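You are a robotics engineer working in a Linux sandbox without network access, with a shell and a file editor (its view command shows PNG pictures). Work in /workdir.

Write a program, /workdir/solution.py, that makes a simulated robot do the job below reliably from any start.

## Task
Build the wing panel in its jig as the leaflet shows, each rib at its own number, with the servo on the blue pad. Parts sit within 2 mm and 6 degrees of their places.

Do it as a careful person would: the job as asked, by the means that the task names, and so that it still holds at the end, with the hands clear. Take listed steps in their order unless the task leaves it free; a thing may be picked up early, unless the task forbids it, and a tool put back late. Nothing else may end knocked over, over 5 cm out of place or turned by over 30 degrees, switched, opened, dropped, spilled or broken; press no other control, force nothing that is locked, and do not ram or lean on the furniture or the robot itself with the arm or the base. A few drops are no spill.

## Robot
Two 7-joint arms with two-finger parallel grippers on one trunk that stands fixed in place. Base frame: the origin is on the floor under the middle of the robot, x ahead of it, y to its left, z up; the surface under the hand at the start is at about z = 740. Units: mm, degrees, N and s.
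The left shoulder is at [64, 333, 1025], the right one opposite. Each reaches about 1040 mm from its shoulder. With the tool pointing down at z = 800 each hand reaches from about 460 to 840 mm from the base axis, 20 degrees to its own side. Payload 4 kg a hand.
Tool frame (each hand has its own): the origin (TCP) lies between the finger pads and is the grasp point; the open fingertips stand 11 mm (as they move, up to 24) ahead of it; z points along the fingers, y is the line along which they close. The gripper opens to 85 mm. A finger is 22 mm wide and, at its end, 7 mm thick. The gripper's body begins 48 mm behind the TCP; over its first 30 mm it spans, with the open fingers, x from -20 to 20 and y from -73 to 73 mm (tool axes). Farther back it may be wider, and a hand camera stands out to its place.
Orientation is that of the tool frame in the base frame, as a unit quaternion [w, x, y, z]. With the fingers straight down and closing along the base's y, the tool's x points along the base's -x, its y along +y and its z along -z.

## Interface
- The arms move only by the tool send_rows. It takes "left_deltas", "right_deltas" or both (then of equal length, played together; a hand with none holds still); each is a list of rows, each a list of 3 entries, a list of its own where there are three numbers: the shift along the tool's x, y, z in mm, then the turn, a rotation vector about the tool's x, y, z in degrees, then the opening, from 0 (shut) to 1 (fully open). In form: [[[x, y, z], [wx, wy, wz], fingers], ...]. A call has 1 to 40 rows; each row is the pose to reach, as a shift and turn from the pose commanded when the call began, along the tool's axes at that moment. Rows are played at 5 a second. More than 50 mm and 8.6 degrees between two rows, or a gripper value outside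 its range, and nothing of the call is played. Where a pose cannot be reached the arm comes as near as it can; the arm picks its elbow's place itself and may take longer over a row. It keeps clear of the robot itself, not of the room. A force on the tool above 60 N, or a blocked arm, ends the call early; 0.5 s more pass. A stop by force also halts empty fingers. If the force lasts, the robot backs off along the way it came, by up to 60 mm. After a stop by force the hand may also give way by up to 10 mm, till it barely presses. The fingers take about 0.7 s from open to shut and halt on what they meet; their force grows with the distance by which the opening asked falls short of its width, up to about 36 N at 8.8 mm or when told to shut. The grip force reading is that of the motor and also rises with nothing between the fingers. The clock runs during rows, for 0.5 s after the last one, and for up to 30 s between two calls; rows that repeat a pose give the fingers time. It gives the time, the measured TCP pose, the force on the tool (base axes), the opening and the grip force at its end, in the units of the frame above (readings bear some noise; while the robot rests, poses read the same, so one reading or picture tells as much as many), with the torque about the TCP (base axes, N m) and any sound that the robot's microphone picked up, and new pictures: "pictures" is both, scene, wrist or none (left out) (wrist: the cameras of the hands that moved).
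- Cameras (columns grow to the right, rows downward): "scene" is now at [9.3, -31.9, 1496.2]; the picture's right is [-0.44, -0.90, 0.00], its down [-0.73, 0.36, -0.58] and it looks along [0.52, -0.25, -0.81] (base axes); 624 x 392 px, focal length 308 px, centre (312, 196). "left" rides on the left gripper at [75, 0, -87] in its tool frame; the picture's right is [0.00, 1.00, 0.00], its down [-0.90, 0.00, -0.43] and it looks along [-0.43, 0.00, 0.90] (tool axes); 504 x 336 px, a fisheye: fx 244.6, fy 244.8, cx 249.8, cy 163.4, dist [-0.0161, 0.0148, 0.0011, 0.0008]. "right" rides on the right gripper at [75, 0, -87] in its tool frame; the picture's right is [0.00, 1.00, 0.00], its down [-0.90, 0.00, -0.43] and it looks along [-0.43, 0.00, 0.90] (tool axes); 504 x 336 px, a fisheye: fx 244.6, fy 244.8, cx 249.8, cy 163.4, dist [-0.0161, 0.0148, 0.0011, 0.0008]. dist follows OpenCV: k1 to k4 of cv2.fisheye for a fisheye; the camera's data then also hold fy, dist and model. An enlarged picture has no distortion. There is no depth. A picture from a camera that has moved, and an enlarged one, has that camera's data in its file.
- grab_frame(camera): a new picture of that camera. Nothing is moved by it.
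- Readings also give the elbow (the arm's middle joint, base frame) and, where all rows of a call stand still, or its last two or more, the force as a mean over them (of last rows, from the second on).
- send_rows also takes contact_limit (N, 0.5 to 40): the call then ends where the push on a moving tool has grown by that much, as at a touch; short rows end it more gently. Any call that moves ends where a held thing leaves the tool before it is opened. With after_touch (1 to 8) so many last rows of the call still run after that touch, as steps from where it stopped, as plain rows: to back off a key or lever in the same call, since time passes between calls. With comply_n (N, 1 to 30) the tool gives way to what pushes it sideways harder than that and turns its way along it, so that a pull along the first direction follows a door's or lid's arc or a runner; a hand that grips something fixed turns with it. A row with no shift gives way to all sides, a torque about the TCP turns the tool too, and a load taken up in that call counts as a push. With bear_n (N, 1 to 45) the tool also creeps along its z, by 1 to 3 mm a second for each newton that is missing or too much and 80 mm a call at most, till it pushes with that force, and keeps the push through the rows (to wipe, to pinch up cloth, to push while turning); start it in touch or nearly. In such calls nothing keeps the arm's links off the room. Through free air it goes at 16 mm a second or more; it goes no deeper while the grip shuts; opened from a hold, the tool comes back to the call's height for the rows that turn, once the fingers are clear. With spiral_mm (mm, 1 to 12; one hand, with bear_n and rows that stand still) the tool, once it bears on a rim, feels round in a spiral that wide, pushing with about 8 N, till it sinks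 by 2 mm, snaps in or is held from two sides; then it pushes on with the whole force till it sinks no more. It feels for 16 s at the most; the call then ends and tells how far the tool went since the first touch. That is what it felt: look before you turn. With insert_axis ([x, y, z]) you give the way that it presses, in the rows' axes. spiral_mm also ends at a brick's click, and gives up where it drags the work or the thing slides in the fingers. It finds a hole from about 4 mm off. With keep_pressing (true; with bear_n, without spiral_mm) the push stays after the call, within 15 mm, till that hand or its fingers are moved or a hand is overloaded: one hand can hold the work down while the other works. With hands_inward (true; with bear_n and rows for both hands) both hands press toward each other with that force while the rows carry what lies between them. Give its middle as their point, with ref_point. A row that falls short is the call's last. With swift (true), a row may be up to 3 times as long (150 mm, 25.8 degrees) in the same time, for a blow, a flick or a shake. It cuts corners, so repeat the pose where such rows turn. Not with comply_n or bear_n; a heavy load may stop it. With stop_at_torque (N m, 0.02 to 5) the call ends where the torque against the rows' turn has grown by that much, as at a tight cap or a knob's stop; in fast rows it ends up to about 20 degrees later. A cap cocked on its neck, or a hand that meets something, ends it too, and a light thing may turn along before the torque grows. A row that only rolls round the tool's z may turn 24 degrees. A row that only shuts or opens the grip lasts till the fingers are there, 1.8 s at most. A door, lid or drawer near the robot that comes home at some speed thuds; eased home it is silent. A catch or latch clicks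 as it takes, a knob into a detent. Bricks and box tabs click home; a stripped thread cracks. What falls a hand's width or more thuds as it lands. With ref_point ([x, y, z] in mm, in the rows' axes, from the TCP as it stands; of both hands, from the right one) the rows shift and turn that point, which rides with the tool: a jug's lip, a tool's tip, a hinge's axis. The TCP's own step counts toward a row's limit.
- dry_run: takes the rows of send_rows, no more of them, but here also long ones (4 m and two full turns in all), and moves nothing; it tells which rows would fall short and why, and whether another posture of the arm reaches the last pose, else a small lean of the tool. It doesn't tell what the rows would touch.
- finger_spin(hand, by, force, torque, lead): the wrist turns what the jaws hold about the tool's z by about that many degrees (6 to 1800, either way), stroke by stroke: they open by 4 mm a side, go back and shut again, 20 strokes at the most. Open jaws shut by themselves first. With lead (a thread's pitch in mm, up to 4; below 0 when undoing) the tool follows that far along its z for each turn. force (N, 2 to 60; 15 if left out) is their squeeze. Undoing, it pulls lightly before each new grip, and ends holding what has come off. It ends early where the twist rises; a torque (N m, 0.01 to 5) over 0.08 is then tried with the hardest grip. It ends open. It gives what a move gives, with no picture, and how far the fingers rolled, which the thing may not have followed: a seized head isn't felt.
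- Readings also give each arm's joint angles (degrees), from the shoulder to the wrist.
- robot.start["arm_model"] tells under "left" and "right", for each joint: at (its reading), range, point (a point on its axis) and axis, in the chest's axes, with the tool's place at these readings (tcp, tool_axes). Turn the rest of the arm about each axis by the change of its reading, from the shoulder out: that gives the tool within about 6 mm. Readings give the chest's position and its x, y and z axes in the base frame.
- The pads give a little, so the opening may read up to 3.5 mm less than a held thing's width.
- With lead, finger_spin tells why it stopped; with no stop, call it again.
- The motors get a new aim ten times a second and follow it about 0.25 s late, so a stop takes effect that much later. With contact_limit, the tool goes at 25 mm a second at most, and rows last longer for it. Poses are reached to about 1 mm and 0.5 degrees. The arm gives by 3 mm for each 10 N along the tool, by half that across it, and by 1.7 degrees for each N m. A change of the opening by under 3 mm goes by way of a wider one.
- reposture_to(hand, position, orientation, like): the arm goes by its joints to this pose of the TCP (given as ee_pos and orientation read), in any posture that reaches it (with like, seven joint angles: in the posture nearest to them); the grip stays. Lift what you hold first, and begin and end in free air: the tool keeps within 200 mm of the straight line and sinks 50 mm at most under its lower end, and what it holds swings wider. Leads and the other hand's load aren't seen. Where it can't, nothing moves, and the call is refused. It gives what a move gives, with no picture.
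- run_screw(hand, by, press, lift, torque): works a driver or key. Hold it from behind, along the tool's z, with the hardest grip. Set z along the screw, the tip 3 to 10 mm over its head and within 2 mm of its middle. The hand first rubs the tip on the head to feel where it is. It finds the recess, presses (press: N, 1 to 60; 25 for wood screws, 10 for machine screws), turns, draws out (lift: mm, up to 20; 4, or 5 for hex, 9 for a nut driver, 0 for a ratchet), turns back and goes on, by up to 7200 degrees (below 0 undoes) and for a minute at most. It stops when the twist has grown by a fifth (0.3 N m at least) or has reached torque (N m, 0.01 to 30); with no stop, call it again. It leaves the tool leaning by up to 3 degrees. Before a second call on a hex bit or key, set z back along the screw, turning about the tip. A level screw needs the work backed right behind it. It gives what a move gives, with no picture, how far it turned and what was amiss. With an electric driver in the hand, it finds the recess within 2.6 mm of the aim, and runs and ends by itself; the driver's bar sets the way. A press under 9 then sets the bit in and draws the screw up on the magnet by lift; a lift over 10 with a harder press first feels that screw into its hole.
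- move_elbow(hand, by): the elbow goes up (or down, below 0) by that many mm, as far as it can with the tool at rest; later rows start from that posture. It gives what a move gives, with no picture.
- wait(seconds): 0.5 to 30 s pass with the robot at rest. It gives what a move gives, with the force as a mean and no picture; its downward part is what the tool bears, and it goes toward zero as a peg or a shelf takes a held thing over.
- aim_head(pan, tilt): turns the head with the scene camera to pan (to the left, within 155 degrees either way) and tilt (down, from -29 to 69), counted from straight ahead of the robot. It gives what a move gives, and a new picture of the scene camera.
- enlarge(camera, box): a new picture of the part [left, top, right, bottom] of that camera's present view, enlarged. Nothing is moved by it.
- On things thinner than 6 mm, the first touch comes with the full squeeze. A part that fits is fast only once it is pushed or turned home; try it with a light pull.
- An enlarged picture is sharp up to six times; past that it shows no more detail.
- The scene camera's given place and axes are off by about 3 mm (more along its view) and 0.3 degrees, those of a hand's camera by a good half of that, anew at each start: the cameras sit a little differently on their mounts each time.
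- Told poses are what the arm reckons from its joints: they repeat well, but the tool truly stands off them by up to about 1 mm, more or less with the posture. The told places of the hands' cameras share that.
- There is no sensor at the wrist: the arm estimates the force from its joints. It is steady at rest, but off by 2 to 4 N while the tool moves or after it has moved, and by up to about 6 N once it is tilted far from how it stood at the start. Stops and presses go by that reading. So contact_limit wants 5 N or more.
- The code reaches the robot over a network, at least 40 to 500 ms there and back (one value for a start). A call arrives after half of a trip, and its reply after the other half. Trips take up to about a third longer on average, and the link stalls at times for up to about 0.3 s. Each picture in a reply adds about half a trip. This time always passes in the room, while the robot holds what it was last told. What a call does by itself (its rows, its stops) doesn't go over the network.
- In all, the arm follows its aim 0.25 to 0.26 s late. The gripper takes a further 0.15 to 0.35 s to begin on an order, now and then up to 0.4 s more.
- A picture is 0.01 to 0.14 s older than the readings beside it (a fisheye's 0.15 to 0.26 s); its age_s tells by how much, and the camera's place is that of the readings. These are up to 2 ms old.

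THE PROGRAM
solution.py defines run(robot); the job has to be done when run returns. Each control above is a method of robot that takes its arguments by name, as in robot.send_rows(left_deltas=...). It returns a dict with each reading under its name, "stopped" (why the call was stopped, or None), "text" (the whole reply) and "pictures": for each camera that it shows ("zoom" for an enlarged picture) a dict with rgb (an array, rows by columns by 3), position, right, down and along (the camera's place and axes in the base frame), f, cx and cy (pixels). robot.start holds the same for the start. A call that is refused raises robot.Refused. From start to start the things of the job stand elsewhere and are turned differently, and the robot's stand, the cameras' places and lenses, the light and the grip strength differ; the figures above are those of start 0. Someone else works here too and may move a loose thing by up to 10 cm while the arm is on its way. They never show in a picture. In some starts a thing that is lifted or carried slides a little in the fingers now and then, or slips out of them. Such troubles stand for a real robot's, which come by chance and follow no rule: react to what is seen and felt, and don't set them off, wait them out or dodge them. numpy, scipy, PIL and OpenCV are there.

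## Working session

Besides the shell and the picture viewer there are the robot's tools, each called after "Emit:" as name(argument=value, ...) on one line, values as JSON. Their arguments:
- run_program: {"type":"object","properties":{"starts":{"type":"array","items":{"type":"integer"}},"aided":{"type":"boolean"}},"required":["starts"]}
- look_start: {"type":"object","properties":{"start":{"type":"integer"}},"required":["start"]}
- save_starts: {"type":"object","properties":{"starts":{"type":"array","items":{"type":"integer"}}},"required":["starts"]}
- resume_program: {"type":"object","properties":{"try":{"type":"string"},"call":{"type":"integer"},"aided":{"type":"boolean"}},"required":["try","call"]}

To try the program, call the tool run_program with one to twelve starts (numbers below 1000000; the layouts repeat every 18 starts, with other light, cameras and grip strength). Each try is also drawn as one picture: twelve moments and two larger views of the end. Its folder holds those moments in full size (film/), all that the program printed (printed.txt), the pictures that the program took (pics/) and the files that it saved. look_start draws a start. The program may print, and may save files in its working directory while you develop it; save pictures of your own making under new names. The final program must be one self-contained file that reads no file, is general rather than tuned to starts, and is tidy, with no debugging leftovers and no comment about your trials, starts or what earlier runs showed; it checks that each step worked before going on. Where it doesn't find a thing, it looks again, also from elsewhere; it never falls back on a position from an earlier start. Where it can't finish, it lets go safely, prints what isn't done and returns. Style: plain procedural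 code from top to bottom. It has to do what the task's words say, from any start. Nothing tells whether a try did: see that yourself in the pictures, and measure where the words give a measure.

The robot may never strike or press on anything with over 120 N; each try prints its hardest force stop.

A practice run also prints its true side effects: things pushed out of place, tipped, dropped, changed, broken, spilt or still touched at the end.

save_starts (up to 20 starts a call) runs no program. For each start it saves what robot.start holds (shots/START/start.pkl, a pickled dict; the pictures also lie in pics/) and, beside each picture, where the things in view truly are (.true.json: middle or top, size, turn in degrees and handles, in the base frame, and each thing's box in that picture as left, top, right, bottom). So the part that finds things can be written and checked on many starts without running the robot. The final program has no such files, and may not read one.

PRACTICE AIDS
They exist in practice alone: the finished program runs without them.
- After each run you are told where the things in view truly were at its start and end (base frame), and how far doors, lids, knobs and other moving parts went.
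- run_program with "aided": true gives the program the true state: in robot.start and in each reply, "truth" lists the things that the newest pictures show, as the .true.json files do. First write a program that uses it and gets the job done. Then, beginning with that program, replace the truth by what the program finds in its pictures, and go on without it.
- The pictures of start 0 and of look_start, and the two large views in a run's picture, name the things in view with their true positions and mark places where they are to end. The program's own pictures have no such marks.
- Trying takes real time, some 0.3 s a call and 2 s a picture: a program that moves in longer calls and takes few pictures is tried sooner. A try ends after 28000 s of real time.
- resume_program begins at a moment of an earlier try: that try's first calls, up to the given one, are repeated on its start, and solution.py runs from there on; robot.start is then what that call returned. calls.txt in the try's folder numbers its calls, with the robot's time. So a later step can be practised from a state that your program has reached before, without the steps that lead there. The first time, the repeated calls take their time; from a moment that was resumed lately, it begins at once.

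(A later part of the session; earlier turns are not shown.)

```bash
cd /workdir && cat src/h_grasp.py src/d_hand.py
```

```text
# ---------------------------------------------------------------- choosing a grip
# A grip is the pose of the part in the axes of the tool that holds it.

UNFIT = 15.0


def held_at(grip):
    """How far along the part from its middle the pads are."""
    return apply(inverse(grip), [0, 0, 20])[0]


def seat_cost(cell, part, goal, grip, width, obstacles):
    """How awkward it is for the right hand to set the part down at the goal with this grip."""
    tool = goal @ inverse(grip)
    if (abs(held_at(grip)) > 0.3 * part['size'][0] + 5 or tool[2, 2] > -0.75 or abs(tool[2, 1]) > 0.15
            or not all(reachable(cell, 'right', raised(tool, z)) for z in (0, 35))):
        return UNFIT
    room = min(clearance(cell, tool, width + 3, obstacles))
    return abs(wrap(bearing(tool[:3, 0]) - 60)) / 150 + max(0, 2 - room) if room > 0.3 else UNFIT


def goal_for(cell, part, grip, width, obstacles):
    """The cost and the pose of the best way to set the part in its place with this grip."""
    goals = [cell['jig']['pose'] @ part['place'] @ alike for alike in part['alike']]
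    return min(((seat_cost(cell, part, goal, grip, width, obstacles), goal) for goal in goals), key=lambda way: way[0])


def grasp_options(part):
    """Ways to take the part from above, the plainest first."""
    half, bulk = part['size'][0] / 2, part['size'][1:].max()
    best_spot = 68 - half if part['kind'] == 'rib' else 0
    spots = best_spot + np.arange(-20, 21) * (5.0 if part['kind'] == 'rib' else 9.5)
    spots = [0.0] if part['kind'] == 'servo' else spots[np.abs(spots) < half]
    bites = {part['bite'], 4.5 if part['kind'] in ('rib', 'comb') else part['bite']}
    options = []
    for quarter in (0, 90, 180, 270):
        slope = wrap(roll_of(part['pose']) + quarter)
        for lean in {0, round(slope / 2), round(slope)}:
            slack = slope - lean
            if abs(lean) < 48 and abs(slack) < (46 if part['kind'] == 'top' else 28):
                cost = abs(lean) / 10 + abs(slack) * bulk / 150
                options += [(cost + abs(spot - best_spot) / 30 + abs(tilt) / 9 + (part['bite'] - bite) / 2,
                             quarter, slack, spot, heading, tilt, bite)
                            for spot in spots for heading in (0, 180) for bite in bites
                            for tilt in (-30, -20, -10, 0, 8, 16, 24, 34, 46)]
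    return sorted(options)


def grasp_poses(part, quarter, slack, spot, heading, tilt, bite):
    """The tool's pose, the part's pose once the pads have squared it up, the room that it
    takes between them and how much of its lower side they cover."""
    near = part['handle'][np.abs(part['handle'][:, 0] - spot) < 11]
    seen, squared = apply(roll(slack - quarter), near), apply(roll(-quarter), near)
    middle, span = (seen.min(0) + seen.max(0)) / 2, np.ptp(seen[:, 1])
    depth = max(seen[:, 2].min() - (2.5 if part['kind'] == 'edge' else 1.0), seen[:, 2].max() - bite)
    shoulder = min(seen[side * (seen[:, 1] - middle[1]) > span / 2 - 1.5, 2].max() for side in (-1, 1))
    width, frame = part.get('width', np.ptp(squared[:, 1])), part['pose'] @ roll(quarter - slack)
    tool = frame @ shift(spot, middle[1], depth) @ pointing(heading, tilt) @ shift(0, 0, -fingertip(width))
    held = frame @ shift((middle - (squared.min(0) + squared.max(0)) / 2) * (0, 1, 1)) @ roll(-quarter)
    return dict(tool=tool, held=held, width=width, span=span,
                bite=shoulder - depth + 11 * abs(np.sin(np.radians(tilt))))


def plan_grasp(cell, part, more=()):
    """The best way for the right hand to take the part; None if there is no room for the fingers."""
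    others = obstacle_points(placed(cell, part.get('strips', [part])))
    around = np.concatenate([others, obstacle_points([part, *more])])
    around = around[length(around - part['pose'][:3, 3]) < part['size'][0] / 2 + 220]
    best = None
    for cost, *option in grasp_options(part):
        if best is not None and cost >= best['cost']:
            break
        grasp = grasp_poses(part, *option)
        if grasp['tool'][2, 2] > -0.6 or not all(
                reachable(cell, 'right', grasp['tool'] @ shift(0, 0, z)) for z in (0, -45)):
            continue
        floor = clearance(cell, grasp['tool'], grasp['width'], around[:0])[1]
        lift = max(0, -floor)
        tool, bite = raised(grasp['tool'], lift), grasp['bite'] - lift
        if bite < 1.7:
            continue
        room, opening = max((min(3.5, clearance(cell, tool, grasp['span'] + spare, around)[0]) + spare / 100,
                             grasp['span'] + spare) for spare in (12, 8, 4.5))
        if room < 0.8 or clearance(cell, tool, grasp['width'], others)[0] < 0.3:
            continue
        grip = inverse(tool) @ grasp['held']
        cost += max(0, 3 - room) + max(0, 3.5 - bite) + max(0, lift - 3) / 2 + abs(twist(cell, 'right', tool)) / 150
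        cost += goal_for(cell, part, grip, grasp['width'], others)[0]
        cost += 6 * sum(length(tried[:3, 3] - tool[:3, 3]) + length(turn_of(inverse(tried) @ tool)) < 18
                        for tried in part['tried'])
        if best is None or cost < best['cost']:
            best = dict(grasp, cost=cost, tool=tool, grip=grip, bite=bite, opening=opening, grounded=floor < 0.8)
    return best


# ---------------------------------------------------------------- taking and carrying

def holding(cell, hand):
    return cell[hand]['opening'] == 0 and finger_gap(cell, hand) > 1.2


def let_go(cell, hand, opening, back=45.0):
    set_fingers(cell, hand, opening)
    move(cell, hand, cell[hand]['aim'] @ shift(0, 0, -back), step=15)


def take(cell, hand, grasp):
    """Go in along the fingers from the pose before the grasp and shut them; gives the grip."""
    tool, grounded = grasp['tool'], grasp['grounded']
    move(cell, hand, tool @ shift(0, 0, -24), step=15)
    stopped = creep(cell, hand, raised(tool, -4 * grounded), limit=6 if grounded else 8)
    sunk = (inverse(tool) @ tool_pose(cell, hand))[2, 3]
    if stopped and -sunk > max(3, grasp['bite'] - 5):
        let_go(cell, hand, grasp['opening'])
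        raise Setback('the fingers met something')
    if stopped and grounded:
        move(cell, hand, raised(cell[hand]['aim'], -1.2))
    set_fingers(cell, hand, 0)
    if not max(1.2, grasp['width'] - 3.8) < finger_gap(cell, hand) < grasp['width'] + 1.8:
        let_go(cell, hand, grasp['opening'])
        raise Setback('the fingers missed it')
    return grasp['grip'] if grounded and sunk > -3 else shift(0, 0, -sunk) @ grasp['grip']


def pick(cell, part, grasp):
    """Look at the part once more from just above it, and take it with the right hand."""
    part['tried'].append(grasp['tool'])
    if not travel(cell, grasp['tool'] @ shift(0, 0, -45), grasp['opening']):
        raise Setback('the hand did not get there')
    turns = np.degrees(2 / part['size'][0])
    found = fit(part, part['pose'], spread((1, 1.5, 0.7), (1, turns / 2, 2 * turns), level_line(part['pose'])),
                [snap(cell, 'right')], placed(cell, [part]))
    error = inverse(grasp['tool']) @ found['pose'] @ inverse(part['pose']) @ grasp['tool']
    forget(part)
    if found['count'] > 12 and found['share'] < 0.4:
        raise Setback('it has moved')
    part['grip'] = take(cell, 'right', dict(grasp, tool=grasp['tool'] @ shift(0, error[1, 3], 0)))


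def check_hold(cell, part, back=(0, 0, 0)):
    """Note where the held part is; if it has gone, it fell so far back from here."""
    part['last'] = tool_pose(cell, 'right') @ part['grip']
    if not holding(cell, 'right'):
        part.update(grip=None, last=shift(back) @ part['last'])
        raise Setback('it slipped out of the fingers')


def haul(cell, part, pose, step=35.0):
    """Move the held part to a pose. A slip stops the arm about four rows late."""
    start = cell['right']['aim'] @ part['grip']
    stopped = move(cell, 'right', pose @ inverse(part['grip']), step=step, load=part['grip'][:3, 3])
    back = (start - cell['right']['aim'] @ part['grip'])[:3, 3]
    check_hold(cell, part, unit(back) * min(length(back), 4 * step * bool(stopped)))
    if stopped:
        raise Setback('it did not get through')


def aloft(cell, part, pose):
    """The pose, raised if need be so that the part passes over everything."""
    top = obstacle_points(placed(cell, [part]))[:, 2].max()
    return raised(pose, max(0, top + 12 - apply(pose, part['edges'][:, 0])[:, 2].min()))


def carry(cell, part, pose):
    """Lift the held part, draw it away from the leaflet and take it to above the pose."""
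    now = aloft(cell, part, cell['right']['aim'] @ part['grip'])
    haul(cell, part, now, step=12)
    beyond = apply(inverse(cell['jig']['pose']), now[:3, 3])[0] + part['size'][0] / 2 - 205
    if beyond > 0:
        haul(cell, part, shift(-beyond * cell['jig']['pose'][:3, 0]) @ now)
    haul(cell, part, aloft(cell, part, pose))


def measure_held(cell, part, tool, grip, views, unsure):
    """The grip of a tool on the part, refined from views."""
    pose = tool @ grip
    axes = np.c_[pose[:3, 0], tool[:3, 1], np.cross(pose[:3, 0], tool[:3, 1])]
    sliding = unsure * dict(top=0.1, comb=2, edge=2).get(part['kind'], 1)
    tipping = np.degrees(3 * unsure / part['size'][0])
    for scale in (1, 9):
        doubt = scale * spread((sliding, 0.7, unsure), (0.6, tipping, 0.35), axes)
        found = fit(part, pose, doubt, views, placed(cell, [part]), pivot=apply(tool, [0, 0, 18]), tries=150)
        if found['count'] < 25:
            return grip
        if found['share'] > 0.5:
            return inverse(tool) @ found['pose']
    raise Setback('it does not show in the fingers')


# ---------------------------------------------------------------- gripping anew

def level_quarter(line, grip):
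    """The quarter turns of a part about the line that bring the tool holding it nearest to upright."""
    return min((0, 90, 180, 270), key=lambda angle: (line @ roll(angle) @ inverse(grip))[2, 2])


def spare_places(cell, part):
    """Poses where the held part can be laid: on free rests, the widest first, or on free and level ground.
    A pair of strips goes along the rests' outer edge, so that one stays there and the other slips down beside them."""
    jig, face = cell['jig']['pose'], roll(level_quarter(np.eye(4), part['grip']))
    now, width, paired = inverse(jig) @ part['last'], np.ptp(apply(face, part['handle'])[:, 1]), part['kind'] == 'pair'
    taken = cKDTree(apply(inverse(jig), obstacle_points(placed(cell, [part])))[:, :2])
    for host, end in product(sorted(cell['parts'], key=lambda host: -host['size'][1]), END_FOR_END):
        pose = jig @ host['rack'] @ shift(0, (host['size'][1] / 2 + 4.7) * paired, 0) @ end @ face
        suits = host['size'][0] == part['size'][0] and (paired or host['size'][1] > width - 0.1) and part['kind'] != 'servo'
        if suits and all(gap_between(part, pose, other) > 14 for other in placed(cell, [part])[1:]):
            yield resting(cell, part, pose)
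    spots = [(np.hypot(x - now[0, 3], y - now[1, 3]) + abs(wrap(angle - bearing(now[:3, 0]))) + abs(y) / 3, x, y, angle)
             for x in range(-120, 130, 20) for y in range(-700, 420, 12) for angle in (0, 90, 180, 270)]
    for _, x, y, angle in sorted(spots):
        pose = shift(x, y, 0) @ yaw(angle) @ face
        points = apply(pose, part['edges'][::3, 0])
        ground = ground_height(np.concatenate([points + (8, 8, 0), points - (8, 8, 0)]))
        if (np.ptp(ground) == 0 and ground[0] in (MAT, TABLE) and points[:, 0].max() < 215
                and taken.query(points[:, :2])[0].min() > 22):
            yield jig @ raised(pose, ground[0] - points[:, 2].min())


def put_aside(cell, part, wanted=None):
    """Lay the held part down where it is easy to take again, and well away from a wanted one."""
    check_hold(cell, part)
    obstacles, opening = obstacle_points(placed(cell, [part])), finger_gap(cell, 'right') + 8
    for pose in spare_places(cell, part):
        tool = pose @ inverse(part['grip'])
        if (all(reachable(cell, 'right', raised(tool, z)) for z in (0, 70))
                and clearance(cell, tool, opening, obstacles)[0] > 2
                and (wanted is None or wanted['pose'] is None or gap_between(part, pose, wanted) > 50)):
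            carry(cell, part, pose)
            haul(cell, part, raised(pose, 14), step=15)
            creep(cell, 'right', raised(tool, -6), limit=6)
            part.update(pose=pose, grip=None)
            let_go(cell, 'right', opening)
            return
    raise Setback('there is no room to lay it down')


def lay_down(cell, hand):
    """Let whatever the hand holds down till it touches, and release it there."""
    creep(cell, hand, raised(cell[hand]['aim'], BENCH + 15 - cell[hand]['aim'][2, 3]), limit=6)
    let_go(cell, hand, finger_gap(cell, hand) + 10)


def plan_turnover(cell, part):
    """Where the right hand offers the part, by how much it lies over there, and how the
    left hand holds one end of it."""
    half = part['size'][0] / 2
    for end in sorted((-1, 1), key=lambda end: end * held_at(part['grip'])):
        stub = part['handle'][end * part['handle'][:, 0] > half - 18]
        tips = np.r_[end * (half - 18), (stub.min(0) + stub.max(0))[1:] / 2]
        hold = shift(tips) @ yaw(90 - 90 * end) @ pitch(-90) @ shift(0, 0, -fingertip(5))
        for x, y in ((20, 215), (20, 130), (-40, 215), (80, 130), (20, 300), (20, 40)):
            line = cell['jig']['pose'] @ shift(x, y, 0) @ yaw(90 * end) @ pitch(-30 * end)
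            quarter = level_quarter(line, part['grip'])
            offered = raised(aloft(cell, part, line @ roll(quarter)), 25)
            poses = dict(right=offered @ inverse(part['grip']), left=offered @ hold @ yaw(end * quarter))
            if half - end * held_at(part['grip']) > 50 and all(
                    reachable(cell, hand, pose @ shift(0, 0, z)) for hand, pose in poses.items() for z in (0, -50)):
                return offered, end * quarter, hold, np.ptp(stub[:, 1])
    raise Setback('the left hand cannot reach it')


def pass_to_left(cell, part, hold, width):
    """The left hand, from just before its hold on the part, takes it from the right; gives the new grip."""
    check_hold(cell, part)
    grip = take(cell, 'left', dict(tool=part['last'] @ hold, grip=inverse(hold), width=width,
                                   bite=0, opening=width + 26, grounded=False))
    part['grip'] = None
    let_go(cell, 'right', finger_gap(cell, 'right') + 14, back=60)
    return grip


def stand_up(cell, servo):
    """Pass the servo, which was taken on its back, to the left hand, which stands it on the mat."""
    jig, width = cell['jig']['pose'], 16.2
    hold = pointing(0) @ shift(0, 0, 1 - fingertip(width))
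    offered = shift(480, jig[1, 3] + 280, BENCH + 230) @ pointing(-90, 90) @ inverse(hold)
    if (offered @ inverse(servo['grip']))[2, 0] < 0:
        offered, hold = offered @ yaw(180), yaw(180) @ hold
    carry(cell, servo, shift(offered[:3, 3] - servo['last'][:3, 3]) @ servo['last'])
    haul(cell, servo, offered)
    move(cell, 'left', offered @ hold @ shift(0, 0, -50), opening=width + 26)
    grip = pass_to_left(cell, servo, hold, width)
    servo.update(servo['faces'][0])
    travel(cell, jig @ shift(0, -150, 220) @ pointing(0), 85)
    move(cell, 'left', jig @ shift(5, 300, 50) @ pointing(-90))
    lay_down(cell, 'left')
    servo['pose'] = resting(cell, servo, tool_pose(cell, 'left') @ grip)


def turn_over(cell, part):
    """Pass a part that lies on its side or back to the left hand, which rolls it upright,
    and take it again."""
    offered, angle, hold, width = plan_turnover(cell, part)
    carry(cell, part, offered)
    move(cell, 'left', offered @ hold @ yaw(angle) @ shift(0, 0, -50), opening=width + 26)
    views = [snap(cell, 'left'), snap(cell, 'right')]
    part['grip'] = measure_held(cell, part, tool_pose(cell, 'right'), part['grip'], views, 2.0)
    joint = cell['reply']['left_joint angles'][6]
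    first, last = min(((last - angle + whole, last) for last in (0, 180, -180) for whole in (0, 360, -360)),
                      key=lambda rolls: np.abs(np.add(rolls, joint)).max() + abs(rolls[1]) / 20)
    roll_hand(cell, 'left', first)
    grip = pass_to_left(cell, part, hold @ yaw(last), width)
    roll_hand(cell, 'left', last - first)
    for _ in range(3):
        tool, views = tool_pose(cell, 'left'), [snap(cell, 'left'), snap(cell, 'right')]
        if not holding(cell, 'left'):
            raise Setback('it slipped out of the left hand')
        part['pose'] = tool @ measure_held(cell, part, tool, grip, views, 2.0)
        grasp = plan_grasp(cell, part, [dict(body('hand', gripper(tool, width + 20)['solids']), pose=tool)])
        if grasp is None:
            break
        try:
            pick(cell, part, grasp)
        except Setback:
            continue
        let_go(cell, 'left', width + 20, back=60)
        park_left(cell)
        return
    raise Setback('the right hand could not take it back')

# ---------------------------------------------------------------- the hands

BENCH = 740.0
UPPER_ARM, FOREARM, WRIST = 420.0, 314.0, 309.5
CAMERA = np.array([75.0, 0.0, -87.0])


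def fingertip(gap):
    """How far the fingertips stand ahead of the TCP at this opening."""
    return np.interp(gap, [0, 10, 34, 60, 85], [24, 23.8, 22.5, 18.5, 11])


def gripper_boxes(gap):
    """Low and high corners of the pads, their backs, knuckles, links, the body and the camera."""
    tip, half = fingertip(gap), gap / 2
    boxes = [((-20, 20), (-73, 73), (-80, -48)), ((-57, 45), (-45, 45), (-300, -80)), ((62, 100), (-45, 45), (-120, -90))]
    for side in (-1, 1):
        boxes += [((-11, 11), (side * half, side * (half + 6.5)), (tip - 38, tip)),
                  ((-7, 7), (side * half, side * (half + 13.5)), (tip - 38, tip - 5)),
                  ((-14, 14), (side * half, side * (half + 22)), (tip - 50, tip - 36)),
                  ((-18, 18), (side * half * 0.6, side * min(73, half + 46)), (-60, tip - 52))]
    return np.min(boxes, 2), np.max(boxes, 2)


def gripper(pose, gap):
    return dict(pose=pose, solids=[block(*zip(low, high)) for low, high in zip(*gripper_boxes(gap))])


def told_pose(reply, hand):
    pose = shift(reply[hand + '_ee_pos'])
    pose[:3, :3] = Rotation.from_quat(np.roll(reply[hand + '_orientation'], -1)).as_matrix()
    return pose


def make_view(picture, reply):
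    pose = shift(picture['position'])
    pose[:3, :3] = Rotation.from_matrix(np.c_[picture['right'], picture['down'], picture['along']]).as_matrix()
    fisheye = picture.get('model') == 'fisheye'
    return dict(image=picture['rgb'].astype(np.float32), pose=pose,
                dist=np.array(picture['dist']) if fisheye else None,
                focal=np.array([picture['f'], picture['fy'] if fisheye else picture['f']]),
                centre=np.array([picture['cx'], picture['cy']]),
                hands=[gripper(told_pose(reply, hand), reply[hand + '_finger_gap']) for hand in ('left', 'right')])
```

```bash
cd /workdir && cat src/f_look.py src/g_search.py
```

```text
# ---------------------------------------------------------------- looking

def hand_view(cell, hand, picture):
    """A view from a hand's picture, with the camera where it truly sits on the hand."""
    view = make_view(picture, cell['reply'])
    tool = tool_pose(cell, hand)
    view.update(told=view['pose'], pose=tool @ cell[hand]['mount'] @ inverse(tool) @ view['pose'])
    return view


def snap(cell, hand):
    return hand_view(cell, hand, cell['robot'].grab_frame(camera=hand)['pictures'][hand])


def zoom(cell, hand, view, points):
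    """An enlarged view of the points, from the hand that has not moved since it gave view."""
    pixels = project(view, points)
    size = np.array(view['image'].shape[1::-1])
    half = np.clip(np.ptp(pixels, axis=0).max() / 2 + 8, 42, size[1] / 2)
    middle = np.clip((pixels.min(0) + pixels.max(0)) / 2, half, size - half)
    box = np.r_[middle - half, middle + half].astype(int).tolist()
    enlarged = hand_view(cell, hand, cell['robot'].enlarge(camera=hand, box=box)['pictures']['zoom'])
    enlarged['pose'] = view['pose'] @ inverse(view['told']) @ enlarged['told']
    return enlarged


def camera_at(place, heading, tilt):
    """The pose of the tool that puts its camera at the place."""
    return shift(place) @ pointing(heading, tilt) @ shift(-CAMERA)


def fit_jig(cell, view, doubt):
    jig = cell['jig']
    return fit(jig, jig['pose'], doubt, [view], placed(cell)[1:], pivot=view['pose'][:3, 3])


def anchor(cell, view):
    """The view with its camera's place refined from the jig, if enough of that shows."""
    found = fit_jig(cell, view, spread(1.2, 0.2))
    if found['share'] > 0.5 and found['count'] > 25:
        return dict(view, pose=cell['jig']['pose'] @ inverse(found['pose']) @ view['pose'], plain=view)
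    return view


def look(cell, target, slant, along=None, distance=220.0):
    """A view of the target from the right hand. The line of sight leans as nearly as it can
    by slant (x and y, as sines), and the way along is laid across the picture."""
    obstacles = obstacle_points(placed(cell))
    now = swing_and_heading(cell['right']['aim'])[1]
    options = []
    for heading in range(-180, 180, 15):
        for tilt in (-20, -10, 0, 10, 20, 30, 40, 50, 60):
            sight = pointing(heading, tilt)[:3, :3] @ unit(np.array([-0.3, 0, 0.95]))
            cost = length(sight[:2] - slant) + abs(wrap(heading - now)) / 1500 + abs(tilt) / 600
            cost += 0 if along is None else 0.4 * abs(np.cos(np.radians(heading - bearing(along))))
            options.append((cost, camera_at(target - distance * sight, heading, tilt)))
    for _, pose in sorted(options, key=lambda option: option[0]):
        if reachable(cell, 'right', pose) and min(clearance(cell, pose, 85, obstacles)) > 20:
            travel(cell, pose, 85)
            return [anchor(cell, snap(cell, 'right'))]
    return []


# ---------------------------------------------------------------- finding the jig

def jig_guesses(cell, view):
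    """Poses of the jig at which its orange holders and blue pad line up with a view."""
    cells = np.stack(np.meshgrid(np.arange(150, 1050, 3.0), np.arange(-900, 900, 3.0)), -1)
    pixels = project(view, np.insert(cells, 2, BENCH - TABLE + 13, -1))
    red, green, blue = np.moveaxis(sample(view['image'], pixels) + 8, -1, 0)
    shown = in_picture(view, pixels)
    orange = cv2.blur(np.clip(2 * np.log(red / green) - 0.6, 0, 1) * shown * (green > blue), (3, 3))
    bluish = cv2.blur(np.clip(2 * np.log(blue / red) - 0.2, 0, 1) * shown * (blue > green), (5, 5))
    marks = [(orange, holder) for holder in cell['jig']['holders']] + [(bluish, PAD[:3, 3])]
    guesses = []
    for angle in range(-180, 180, 2):
        score = 0
        for colour, mark in marks:
            x, y, _ = np.round(apply(yaw(angle), mark) / 3).astype(int)
            score = score + np.roll(np.minimum(colour, 0.5), (-y, -x), (0, 1))
        best = np.unravel_index(np.argmax(score), score.shape)
        guesses.append((score[best], shift(*cells[best], BENCH - TABLE) @ yaw(angle)))
    return [pose for _, pose in sorted(guesses, key=lambda guess: -guess[0])[:3]]


def find_jig(cell):
    """Look over the bench from one place after another until the jig shows."""
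    jig = cell['jig']
    for x, y in ((520, -320), (520, -560), (520, -80), (680, -320), (520, 120)):
        move(cell, 'right', camera_at([x, y, BENCH + 430], 0, 20), opening=85)
        view = snap(cell, 'right')
        fits = [fit(jig, guess, spread(5, (0.3, 0.3, 1.5)), [view], []) for guess in jig_guesses(cell, view)]
        best = max(fits, key=lambda found: found['share'] * found['count'])
        if best['share'] > 0.5 and best['count'] > 120:
            jig['pose'] = best['pose']
            return True
    return False


def calibrate(cell):
    """Measure the jig, and how the right camera sits on its hand, from three sides and a touch."""
    jig, arm = cell['jig'], cell['right']
    sights = []
    for heading, x, y in ((-90, 40, -40), (90, 40, 40), (0, 70, 0)):
        move(cell, 'right', jig['pose'] @ camera_at([x, y, 250], heading, 12))
        view = snap(cell, 'right')
        found = fit_jig(cell, view, spread(4, 0.5))
        if found['share'] > 0.5:
            sights.append((tool_pose(cell, 'right'), found['pose']))
    touched = touch_board(cell)

    def misfits(steps):
        pose, mount = nudge(steps[:6], jig['pose'][:3, 3]) @ jig['pose'], nudge(steps[6:], CAMERA)
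        errors = [steps[6:9] / 2.5, steps[9:] / 0.25, pose[2, :2] / 0.001]
        for tool, seen in sights:
            error = inverse(pose) @ tool @ mount @ inverse(tool) @ seen
            errors += [error[:3, 3] / 0.4, turn_of(error) / 0.1]
        if touched is not None:
            errors.append([apply(inverse(pose), touched)[2] / 0.1])
        return np.concatenate(errors)

    steps = least_squares(misfits, np.zeros(12)).x
    jig['pose'] = nudge(steps[:6], jig['pose'][:3, 3]) @ jig['pose']
    arm['mount'] = nudge(steps[6:], CAMERA)
    return len(sights) > 1


def touch_board(cell):
    """The point at which the shut fingertips feel the board."""
    spot = cell['jig']['pose'] @ shift(-20, -19, 12 + fingertip(0)) @ pointing(0)
    touched = travel(cell, spot, 0) and creep(cell, 'right', raised(spot, -22), limit=6)
    tip = apply(tool_pose(cell, 'right'), [0, 0, fingertip(0)])
    move(cell, 'right', raised(spot, 60))
    return tip if touched else None

# ---------------------------------------------------------------- colours
# A tone is log(red / green), log(blue / green) and the log of the brightness, all three
# counted from the green mat. Each material has a line of tones between its shade and its light.

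TONES = dict(mat=[(-0.05, -0.02, -0.6), (0.07, 0.02, 0.4)],
             grey=[(0.37, 0.13, 0.35), (0.39, 0.11, 1.3)],
             walnut=[(0.72, -0.35, -0.8), (0.58, 0.02, 0.4)],
             red=[(1.3, -0.15, -0.6), (1.0, 0.04, 0.45)],
             balsa=[(0.5, -0.2, 0.3), (0.45, -0.03, 1.1)],
             ply=[(0.6, -0.02, 0.25), (0.61, -0.27, -0.55), (0.52, -0.18, 0.3), (0.5, -0.14, 0.9)],
             spruce=[(0.57, -0.45, 0.2), (0.52, -0.28, 0.95)],
             carbon=[(0.34, 0.15, -0.9), (0.35, 0.15, 0.1)],
             teal=[(-0.1, 0.48, -0.6), (-0.29, 0.66, -0.15), (-0.28, 0.62, 0.55), (-0.15, 0.42, 0.8)])
TONE_SPREAD = dict(red=(0.17, 0.1, 0.2), teal=(0.06, 0.08, 0.25), walnut=(0.07, 0.1, 0.2), mat=(0.09, 0.06, 0.2))


def tones(view):
    if 'tones' not in view:
        red, green, blue = np.moveaxis(np.log(cv2.GaussianBlur(view['image'], (0, 0), 0.6) + 4), -1, 0)
        tone = np.stack([red - green, blue - green, (red + green + blue) / 3], -1)
        mat = tone[(tone[..., 0] < -0.18) & (tone[..., 1] < -0.1) & (tone[..., 2] > 3.3)]
        view['tones'] = tone - np.median(mat, 0) if len(mat) > 1500 else None
    return view['tones']


def tone_distance(tone, colour):
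    scale = np.array(TONE_SPREAD.get(colour, (0.055, 0.07, 0.2)))
    line = np.array(TONES[colour]) / scale
    distances = []
    for start, way in zip(line, np.diff(line, axis=0)):
        offsets = tone / scale - start
        distances.append(length(offsets - np.clip(offsets @ way / (way @ way), 0, 1)[..., None] * way))
    return np.min(distances, 0)


def looks_like(tone, colour):
    distance = tone_distance(tone, colour)
    return (distance < 2.6) & (distance < tone_distance(tone, 'mat')) & (distance < tone_distance(tone, 'grey'))


def colour_share(part, pose, views, others):
    """How much of the part's middle, where it shows, has the part's colour."""
    points, found = apply(pose, part['core']), []
    for view in views:
        pixels = project(view, points)
        shown = in_picture(view, pixels) & ~hidden(view['pose'][:3, 3], points, view['hands'] + others, 0.5)
        if tones(view) is not None:
            found += list(looks_like(sample(tones(view), pixels[shown]), part['colour']))
    return np.mean(found) if found else 0.6


def lengthwise(cell, part, pose, views):
    """The pose of a plain strip, slid along itself to where its colour ends in the views.
    If an end is seen enlarged, its edges have the last word."""
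    in_holders = part['kind'] == 'edge' and length(pose[:3, 3] - nearest_goal(cell, part, pose)[:3, 3]) < 20
    if part['kind'] not in ('top', 'edge') or in_holders:
        return pose
    others, steps = placed(cell, [part]), np.linspace(-50, 25, 376)
    inner = steps < -25.1
    slides, sharp = steps[~inner], []
    score = -(slides / 15) ** 2
    for view, end in product(views, (-1, 1)):
        eye = view['pose'][:3, 3]
        sight = (end * SPAN / 2, 0, 0) - apply(inverse(pose), eye)
        overhang = max(0, end * sight[0]) / np.max(np.abs(sight[1:]) * 2 / part['size'][1:])
        points = apply(pose, np.outer(end * (SPAN / 2 + overhang + steps), (1, 0, 0)))
        pixels = project(view, points)
        shown = in_picture(view, pixels) & ~hidden(eye, points, others + view['hands'], 0.5)
        if np.sum(shown & inner) > 25 and abs(sight[0]) < 0.85 * length(sight):
            red, green, blue = np.log(sample(view['image'], pixels) + 15).T
            tone = np.c_[red - green, blue - green, 0.35 * green]
            unlike = np.sum((tone - np.median(tone[shown & inner], 0)) ** 2, 1)
            sharpness = min(4, length(pixels[-1] - pixels[0]) / np.ptp(steps))
            score += 0.2 * sharpness ** 2 * np.cumsum(shown * (0.5 - unlike / (unlike + 0.15 ** 2)))[~inner][::end]
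            sharp += [view] * int(sharpness > 2.2 and shown[np.abs(steps) < 3].all())
    weights = np.exp(3 * (score - score.max()))
    slide = weights @ slides / weights.sum()
    if not sharp:
        return pose @ shift(slide * (abs(slide) > 5), 0, 0)
    fits = [fit(part, pose @ shift(step, 0, 0), spread((2.5, 0.1, 0.1), 0.02, pose), sharp, others)
            for step in {0, slide * (abs(slide) > 2.5)}]
    return max(fits, key=lambda found: found['count'] * (found['share'] - 0.5))['pose']


# ---------------------------------------------------------------- searching

def blind_spots(view, things):
    """The pixels that show one of the things."""
    mask = np.zeros(view['image'].shape[:2], np.uint8)
    for thing in things:
        for solid in thing.get('masks', thing['solids']):
            size = solid['high'] - solid['low']
            axis = np.argmax(size)
            count = int(size[axis] / 25) + 1
            steps = (CORNERS + np.arange(count)[:, None, None] * np.eye(3)[axis]) / np.insert([1, 1], axis, count)
            pieces = apply(thing['pose'] @ solid['pose'], solid['low'] + steps * size)
            ahead = ((pieces - view['pose'][:3, 3]) @ view['pose'][:3, 2]).min(1) > 0
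            for piece in project(view, pieces[ahead]):
                cv2.fillConvexPoly(mask, cv2.convexHull(piece.astype(np.int32)), 1)
    return cv2.dilate(mask, np.ones((5, 5), np.uint8))


def coloured_points(cell, part, views, middle):
    """Points around middle (jig axes) that show the part's colour from several sides
    and belong to nothing known."""
    steps = np.arange(-260, 260, 2.0)
    points = np.stack(np.meshgrid(middle[0] + steps, middle[1] + steps, np.arange(TABLE + 2, 48, 2.5)), -1).reshape(-1, 3)
    points = points[(points[:, 2] > ground_height(points) + 1) & (ground_height(points) > -100) & (points[:, 0] < 340)]
    points = apply(cell['jig']['pose'], points[box_distances(*KEEP_OUT, points).min(0) > 0])
    votes = np.zeros((len(points), 2))
    for view in views[::-1]:
        if tones(view) is None or view['dist'] is None:
            continue
        seeing = blind_spots(view, placed(cell, [part]) + view['hands']) == 0
        like = (looks_like(tones(view), part['colour']) & (seeing | (part['colour'] == 'teal'))).astype(np.float32)
        pixels = project(view, points)
        shown = in_picture(view, pixels) & (length(points - view['pose'][:3, 3]) < 450)
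        found = sample(np.dstack([cv2.dilate(like, np.ones((2, 2))), seeing]).astype(np.float32), pixels + 0.5)
        votes += shown[:, None] * np.c_[found[:, 0] > 0.4, (found[:, 0] <= 0.4) & (found[:, 1] > 0.9)]
        keep = votes[:, 1] <= 1 + votes[:, 0] / 2
        points, votes = points[keep], votes[keep]
    off_pad = cKDTree(core_of(cell['jig'])).query(points)[0] > 6
    return points[off_pad & (votes[:, 0] >= 2) & (votes[:, 0] >= 3 * votes[:, 1])]


def line_guesses(part, points):
    """Poses that lay the part's length along rows of the points, the fullest row first."""
    span, radius = part['size'][0], max(3.0, part['size'][1:].max() / 3)
    points = points[RANDOM.permutation(len(points))[:4000]]
    guesses = []
    for _ in range(3):
        if len(points) < 15:
            break
        first, second = points[RANDOM.integers(len(points), size=(2, 20000))]
        gaps = length(second - first)
        pairs = np.nonzero((gaps > 0.3 * span) & (gaps < span) & (np.abs(second - first)[:, 2] < 0.5 * gaps))[0]
        best, row = 0, None
        for pair in pairs[:700]:
            offsets = points - (first[pair] + second[pair]) / 2
            along = offsets @ unit(second[pair] - first[pair])
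            near = (np.sum(offsets ** 2, 1) - along ** 2 < radius ** 2) & (np.abs(along) < span - gaps[pair] / 2)
            score = len(np.unique(along[near] // 8)) * 8 / span + 0.05 * np.log(near.sum())
            if score > best:
                best, row = score, near
        if best < 0.55:
            break
        middle = points[row].mean(0)
        way = np.linalg.svd(points[row] - middle, full_matrices=False)[2][0]
        ends = np.percentile((points[row] - middle) @ way, [1, 99])
        slack = max(0, span - np.ptp(ends)) / 2
        for slide in (-slack, 0, slack) if slack > 12 else [0]:
            guesses.append(line_pose(middle + (ends.mean() + slide) * way, way))
        offsets = (points - middle - np.outer((points - middle) @ way, way)) * (1, 1, 0.3)
        points = points[(length(offsets) > 1.5 * radius) | (np.abs((points - middle) @ way) > span / 2 + 10)]
    return guesses


def blob_guesses(points):
    """An upright pose at the thickest cluster of the points."""
    points = points[RANDOM.permutation(len(points))[:1500]]
    if len(points) < 20:
        return []
    near = length(points[:, None] - points) < 16
    return [shift(points[near[np.argmax(near.sum(1))]].mean(0) - 2 * UP)]


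def attitudes(part, pose):
    """The ways in which the part may lie along the line of a pose. A strip doesn't swap its ends as it falls."""
    if part['kind'] == 'servo':
        leans = [np.eye(4)] + [yaw(way) @ pitch(tilt) @ yaw(-way) for tilt in (32, 64) for way in range(0, 360, 60)]
        return [shift(pose[:3, 3]) @ lean @ yaw(angle) @ part['side'] for lean in leans for angle in range(0, 180, 30)]
    ends = END_FOR_END if part['kind'] == 'rib' else [yaw(180 * (pose[:3, 0] @ part['last'][:3, 0] < 0))]
    angles = dict(top=(0, 45), edge=(0, 90, 180, 270)).get(part['kind'], (0, 45, 90, 180, 270, 315))
    return [level_line(pose) @ end @ roll(angle) for end in ends for angle in angles]


def resting(cell, part, pose):
    """The pose near this one in which the part would lie still on the ground or on the rests."""
    jig = cell['jig']
    local = inverse(jig['pose']) @ pose
    heading, face = shift(local[:3, 3]) @ yaw(bearing(local[:3, 0])), roll(90 * np.round(roll_of(local) / 90))
    points, slopes = apply(heading @ face, part['edges'][:, 0]), np.linspace(-0.2, 0.2, 401)
    lifts = np.max(ground_height(points, jig['floors']) - points[:, 2] - slopes[:, None] * part['edges'][:, 0, 0], 1)
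    best = np.argmin(lifts)
    return jig['pose'] @ raised(heading, lifts[best]) @ pitch(-np.degrees(np.arctan(slopes[best]))) @ face


def match(cell, part, guess, views, shifts, rolling=12.0):
    """Fit the part to the views. The score favours a part that lies still, upright and in the open."""
    others, rest = placed(cell, [part]), resting(cell, part, guess)
    shifts = (0.2, *shifts[1:]) if part['kind'] == 'top' else shifts
    tipping, turning = np.degrees(np.array(shifts[:0:-1]) / max(part['size'][0] / 2, 25))
    taken = cKDTree(np.concatenate([core_of(other) for other in others]))
    starts = [(guess, spread(shifts, (rolling, tipping, turning), level_line(guess)))]
    if 1 < apart(part, guess, rest) < 3 * shifts[2] + 2:
        starts.append((rest, spread((*shifts[:2], 0.3), (1, 0.15, turning), level_line(rest))))
    fits = [fit(part, start, doubt, views, others) for start, doubt in starts]
    for found in fits:
        rest = resting(cell, part, found['pose'])
        still = apart(part, found['pose'], rest) < 2.6
        points = apply(inverse(cell['jig']['pose']) @ found['pose'], part['edges'][:, 0])
        sunk = max(0, np.max(ground_height(points) - points[:, 2]) - 2.5)
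        upright = max((found['pose'] @ alike)[2, 2] for alike in part['alike'])
        toppled = (1 - upright) * (0.05 if part['kind'] == 'edge' else 0.02)
        core = core_of(part, found['pose'])
        in_open = 1 - np.mean(hidden(found['pose'][:3, 3] + 1000 * UP, core, others[1:]))
        found['share'] -= max(0, np.mean(taken.query(core)[0] < 3.3) - 0.3)
        found['colour'] = colour_share(part, found['pose'], views, others)
        score = found['share'] * min(1, found['count'] / 40, 2 * in_open) - 0.05 * (not still) - 0.03 * sunk - toppled
        found.update(part=part, pose=rest if still else found['pose'],
                     score=score * (0.6 + 0.4 * min(1, found['colour'] / 0.6)))
    return max(fits, key=lambda found: found['score'])


def best_match(cell, candidates, views, shifts):
    return max((match(cell, part, guess, views, shifts) for part, guess in candidates),
               key=lambda found: found['score'], default=dict(score=0.0))


def identify(cell, parts, pose, views):
    """Which of the parts lies along the pose, where along it and which side up."""
    found = best_match(cell, [(part, guess) for part in parts for guess in attitudes(part, pose)], views, (5, 5, 5))
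    reach = int(found['part']['size'][0] / 34)
    slides = [(found['part'], found['pose'] @ shift(12 * step, 0, 0)) for step in range(-reach, reach + 1)]
    pose = best_match(cell, slides, views, (5, 1.5, 1.5))['pose']
    for _ in range(3):
        pose = lengthwise(cell, found['part'], pose, views)
    return best_match(cell, [(part, guess) for part in parts for guess in attitudes(part, pose)], views, (3, 2, 2))


def close_views(cell, part, pose):
    """Views and enlargements of the part from both sides."""
    along, views = pose[:3, 0], []
    across = unit(np.cross(along, UP))
    reach, long = min(part['size'][0] / 2, 85) + 12, part['size'][0] == SPAN
    for side in (-1, 1):
        middle = pose[:3, 3] + 112 * long * side * along
        slant = side * (0.5 * across - 0.3 * long * along)
        for view in look(cell, (middle + pose[:3, 3]) / 2, slant[:2], along, 200):
            views += [view, zoom(cell, 'right', view, [middle - reach * along, middle + reach * along])]
    return views


def forget(part):
    if part['pose'] is not None:
        part.update(last=part['pose'], pose=None)


def confirm(cell, part, views, doubt=2.0, needed=0.66):
    """Refine the pose of a part where the views show it; forget it where they show that it has gone."""
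    found = match(cell, part, part['pose'], views, (doubt, doubt, doubt), 3.0) if views else dict(count=0)
    if found['count'] < 40:
        return False
    forget(part)
    if found['colour'] > 0.1 and found['share'] + min(found['colour'], 0.4) / 2 > needed:
        part['pose'] = lengthwise(cell, part, found['pose'], views)
    return part['pose'] is not None


def look_round(cell, middle):
    """Views of a place (jig axes) from four sides; parts that have gone from there are forgotten.
    A part that was seen home from close by stays so unless these views clearly show otherwise,
    and so does a comb under ribs that are home."""
    target, views = apply(cell['jig']['pose'], [*middle, -10]), []
    for slant in ((0.45, 0), (0, 0.45), (-0.35, 0), (0, -0.45)):
        views += look(cell, target, slant, distance=250)
    for part in placed(cell)[1:]:
        before, home = part['pose'], seated(cell, part)
        pinned = part['kind'] == 'comb' and any(seated(cell, rib) for rib in cell['parts'] if rib['kind'] == 'rib')
        if length(before[:2, 3] - target[:2]) < 170 and not (home and pinned):
            confirm(cell, part, views, 1.2, 0.55 if home else 0.66)
            if home and seated(cell, part, slack=1.0):
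                part['pose'] = before
    return views


def promise(part, found):
    """How much a rough match is worth a close look: less far from where the part was, and where it was sought before."""
    middle = found['pose'][:3, 3]
    visits = sum(length(middle - place) < 40 for place in part['sought'])
    return found['score'] - length(middle - part['last'][:3, 3]) / 2000 - 0.15 * visits


def search_at(cell, part, middle, views):
    """Whether the part shows around a place. Other lost parts that turn up are noted too."""
    best = dict(score=0.0)
    for _ in range(4):
        points = coloured_points(cell, part, views, middle)
        guesses = blob_guesses(points) if part['kind'] == 'servo' else line_guesses(part, points)
        near = [view for view in views if view['dist'] is not None][-5:]
        roughs = [match(cell, part, pose, near, (4, 3, 4)) for guess in guesses for pose in attitudes(part, guess)[::2]]
        rough = max((found for found in roughs if found['score'] > 0.25), key=partial(promise, part), default=None)
        if rough is None:
            break
        part['sought'].append(rough['pose'][:3, 3])
        close = close_views(cell, part, rough['pose'])
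        if not close:
            continue
        views += close
        lost = [other for other in cell['parts'] if other['pose'] is None
                and (other['kind'], other['colour']) == (part['kind'], part['colour'])]
        found = identify(cell, lost, rough['pose'], close + near[-2:])
        if found['score'] > 0.58:
            found['part'].update(pose=found['pose'], strayed=True)
        if part['pose'] is not None:
            return True
        if found['part'] is part and found['score'] > best['score']:
            best = found
    if best['score'] > 0.47:
        part.update(pose=best['pose'], strayed=True)
    return part['pose'] is not None


def search(cell, part):
    """Look for a lost part, first around where it was last and then all over the bench."""
    last = np.clip(apply(inverse(cell['jig']['pose']), part['last'][:3, 3])[:2], (-120, -520), (110, 340))
    places = [(20, y) for y in (-700, -500, -300, -100, 100, 320)] + [(-120, y) for y in (-350, -100, 150)]
    views = []
    for middle in [last] + sorted(places, key=lambda place: length(place - last)):
        views += look_round(cell, middle)
        for face in part['faces']:
            part.update(face)
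            if search_at(cell, part, middle, views):
                return True
    return False
```

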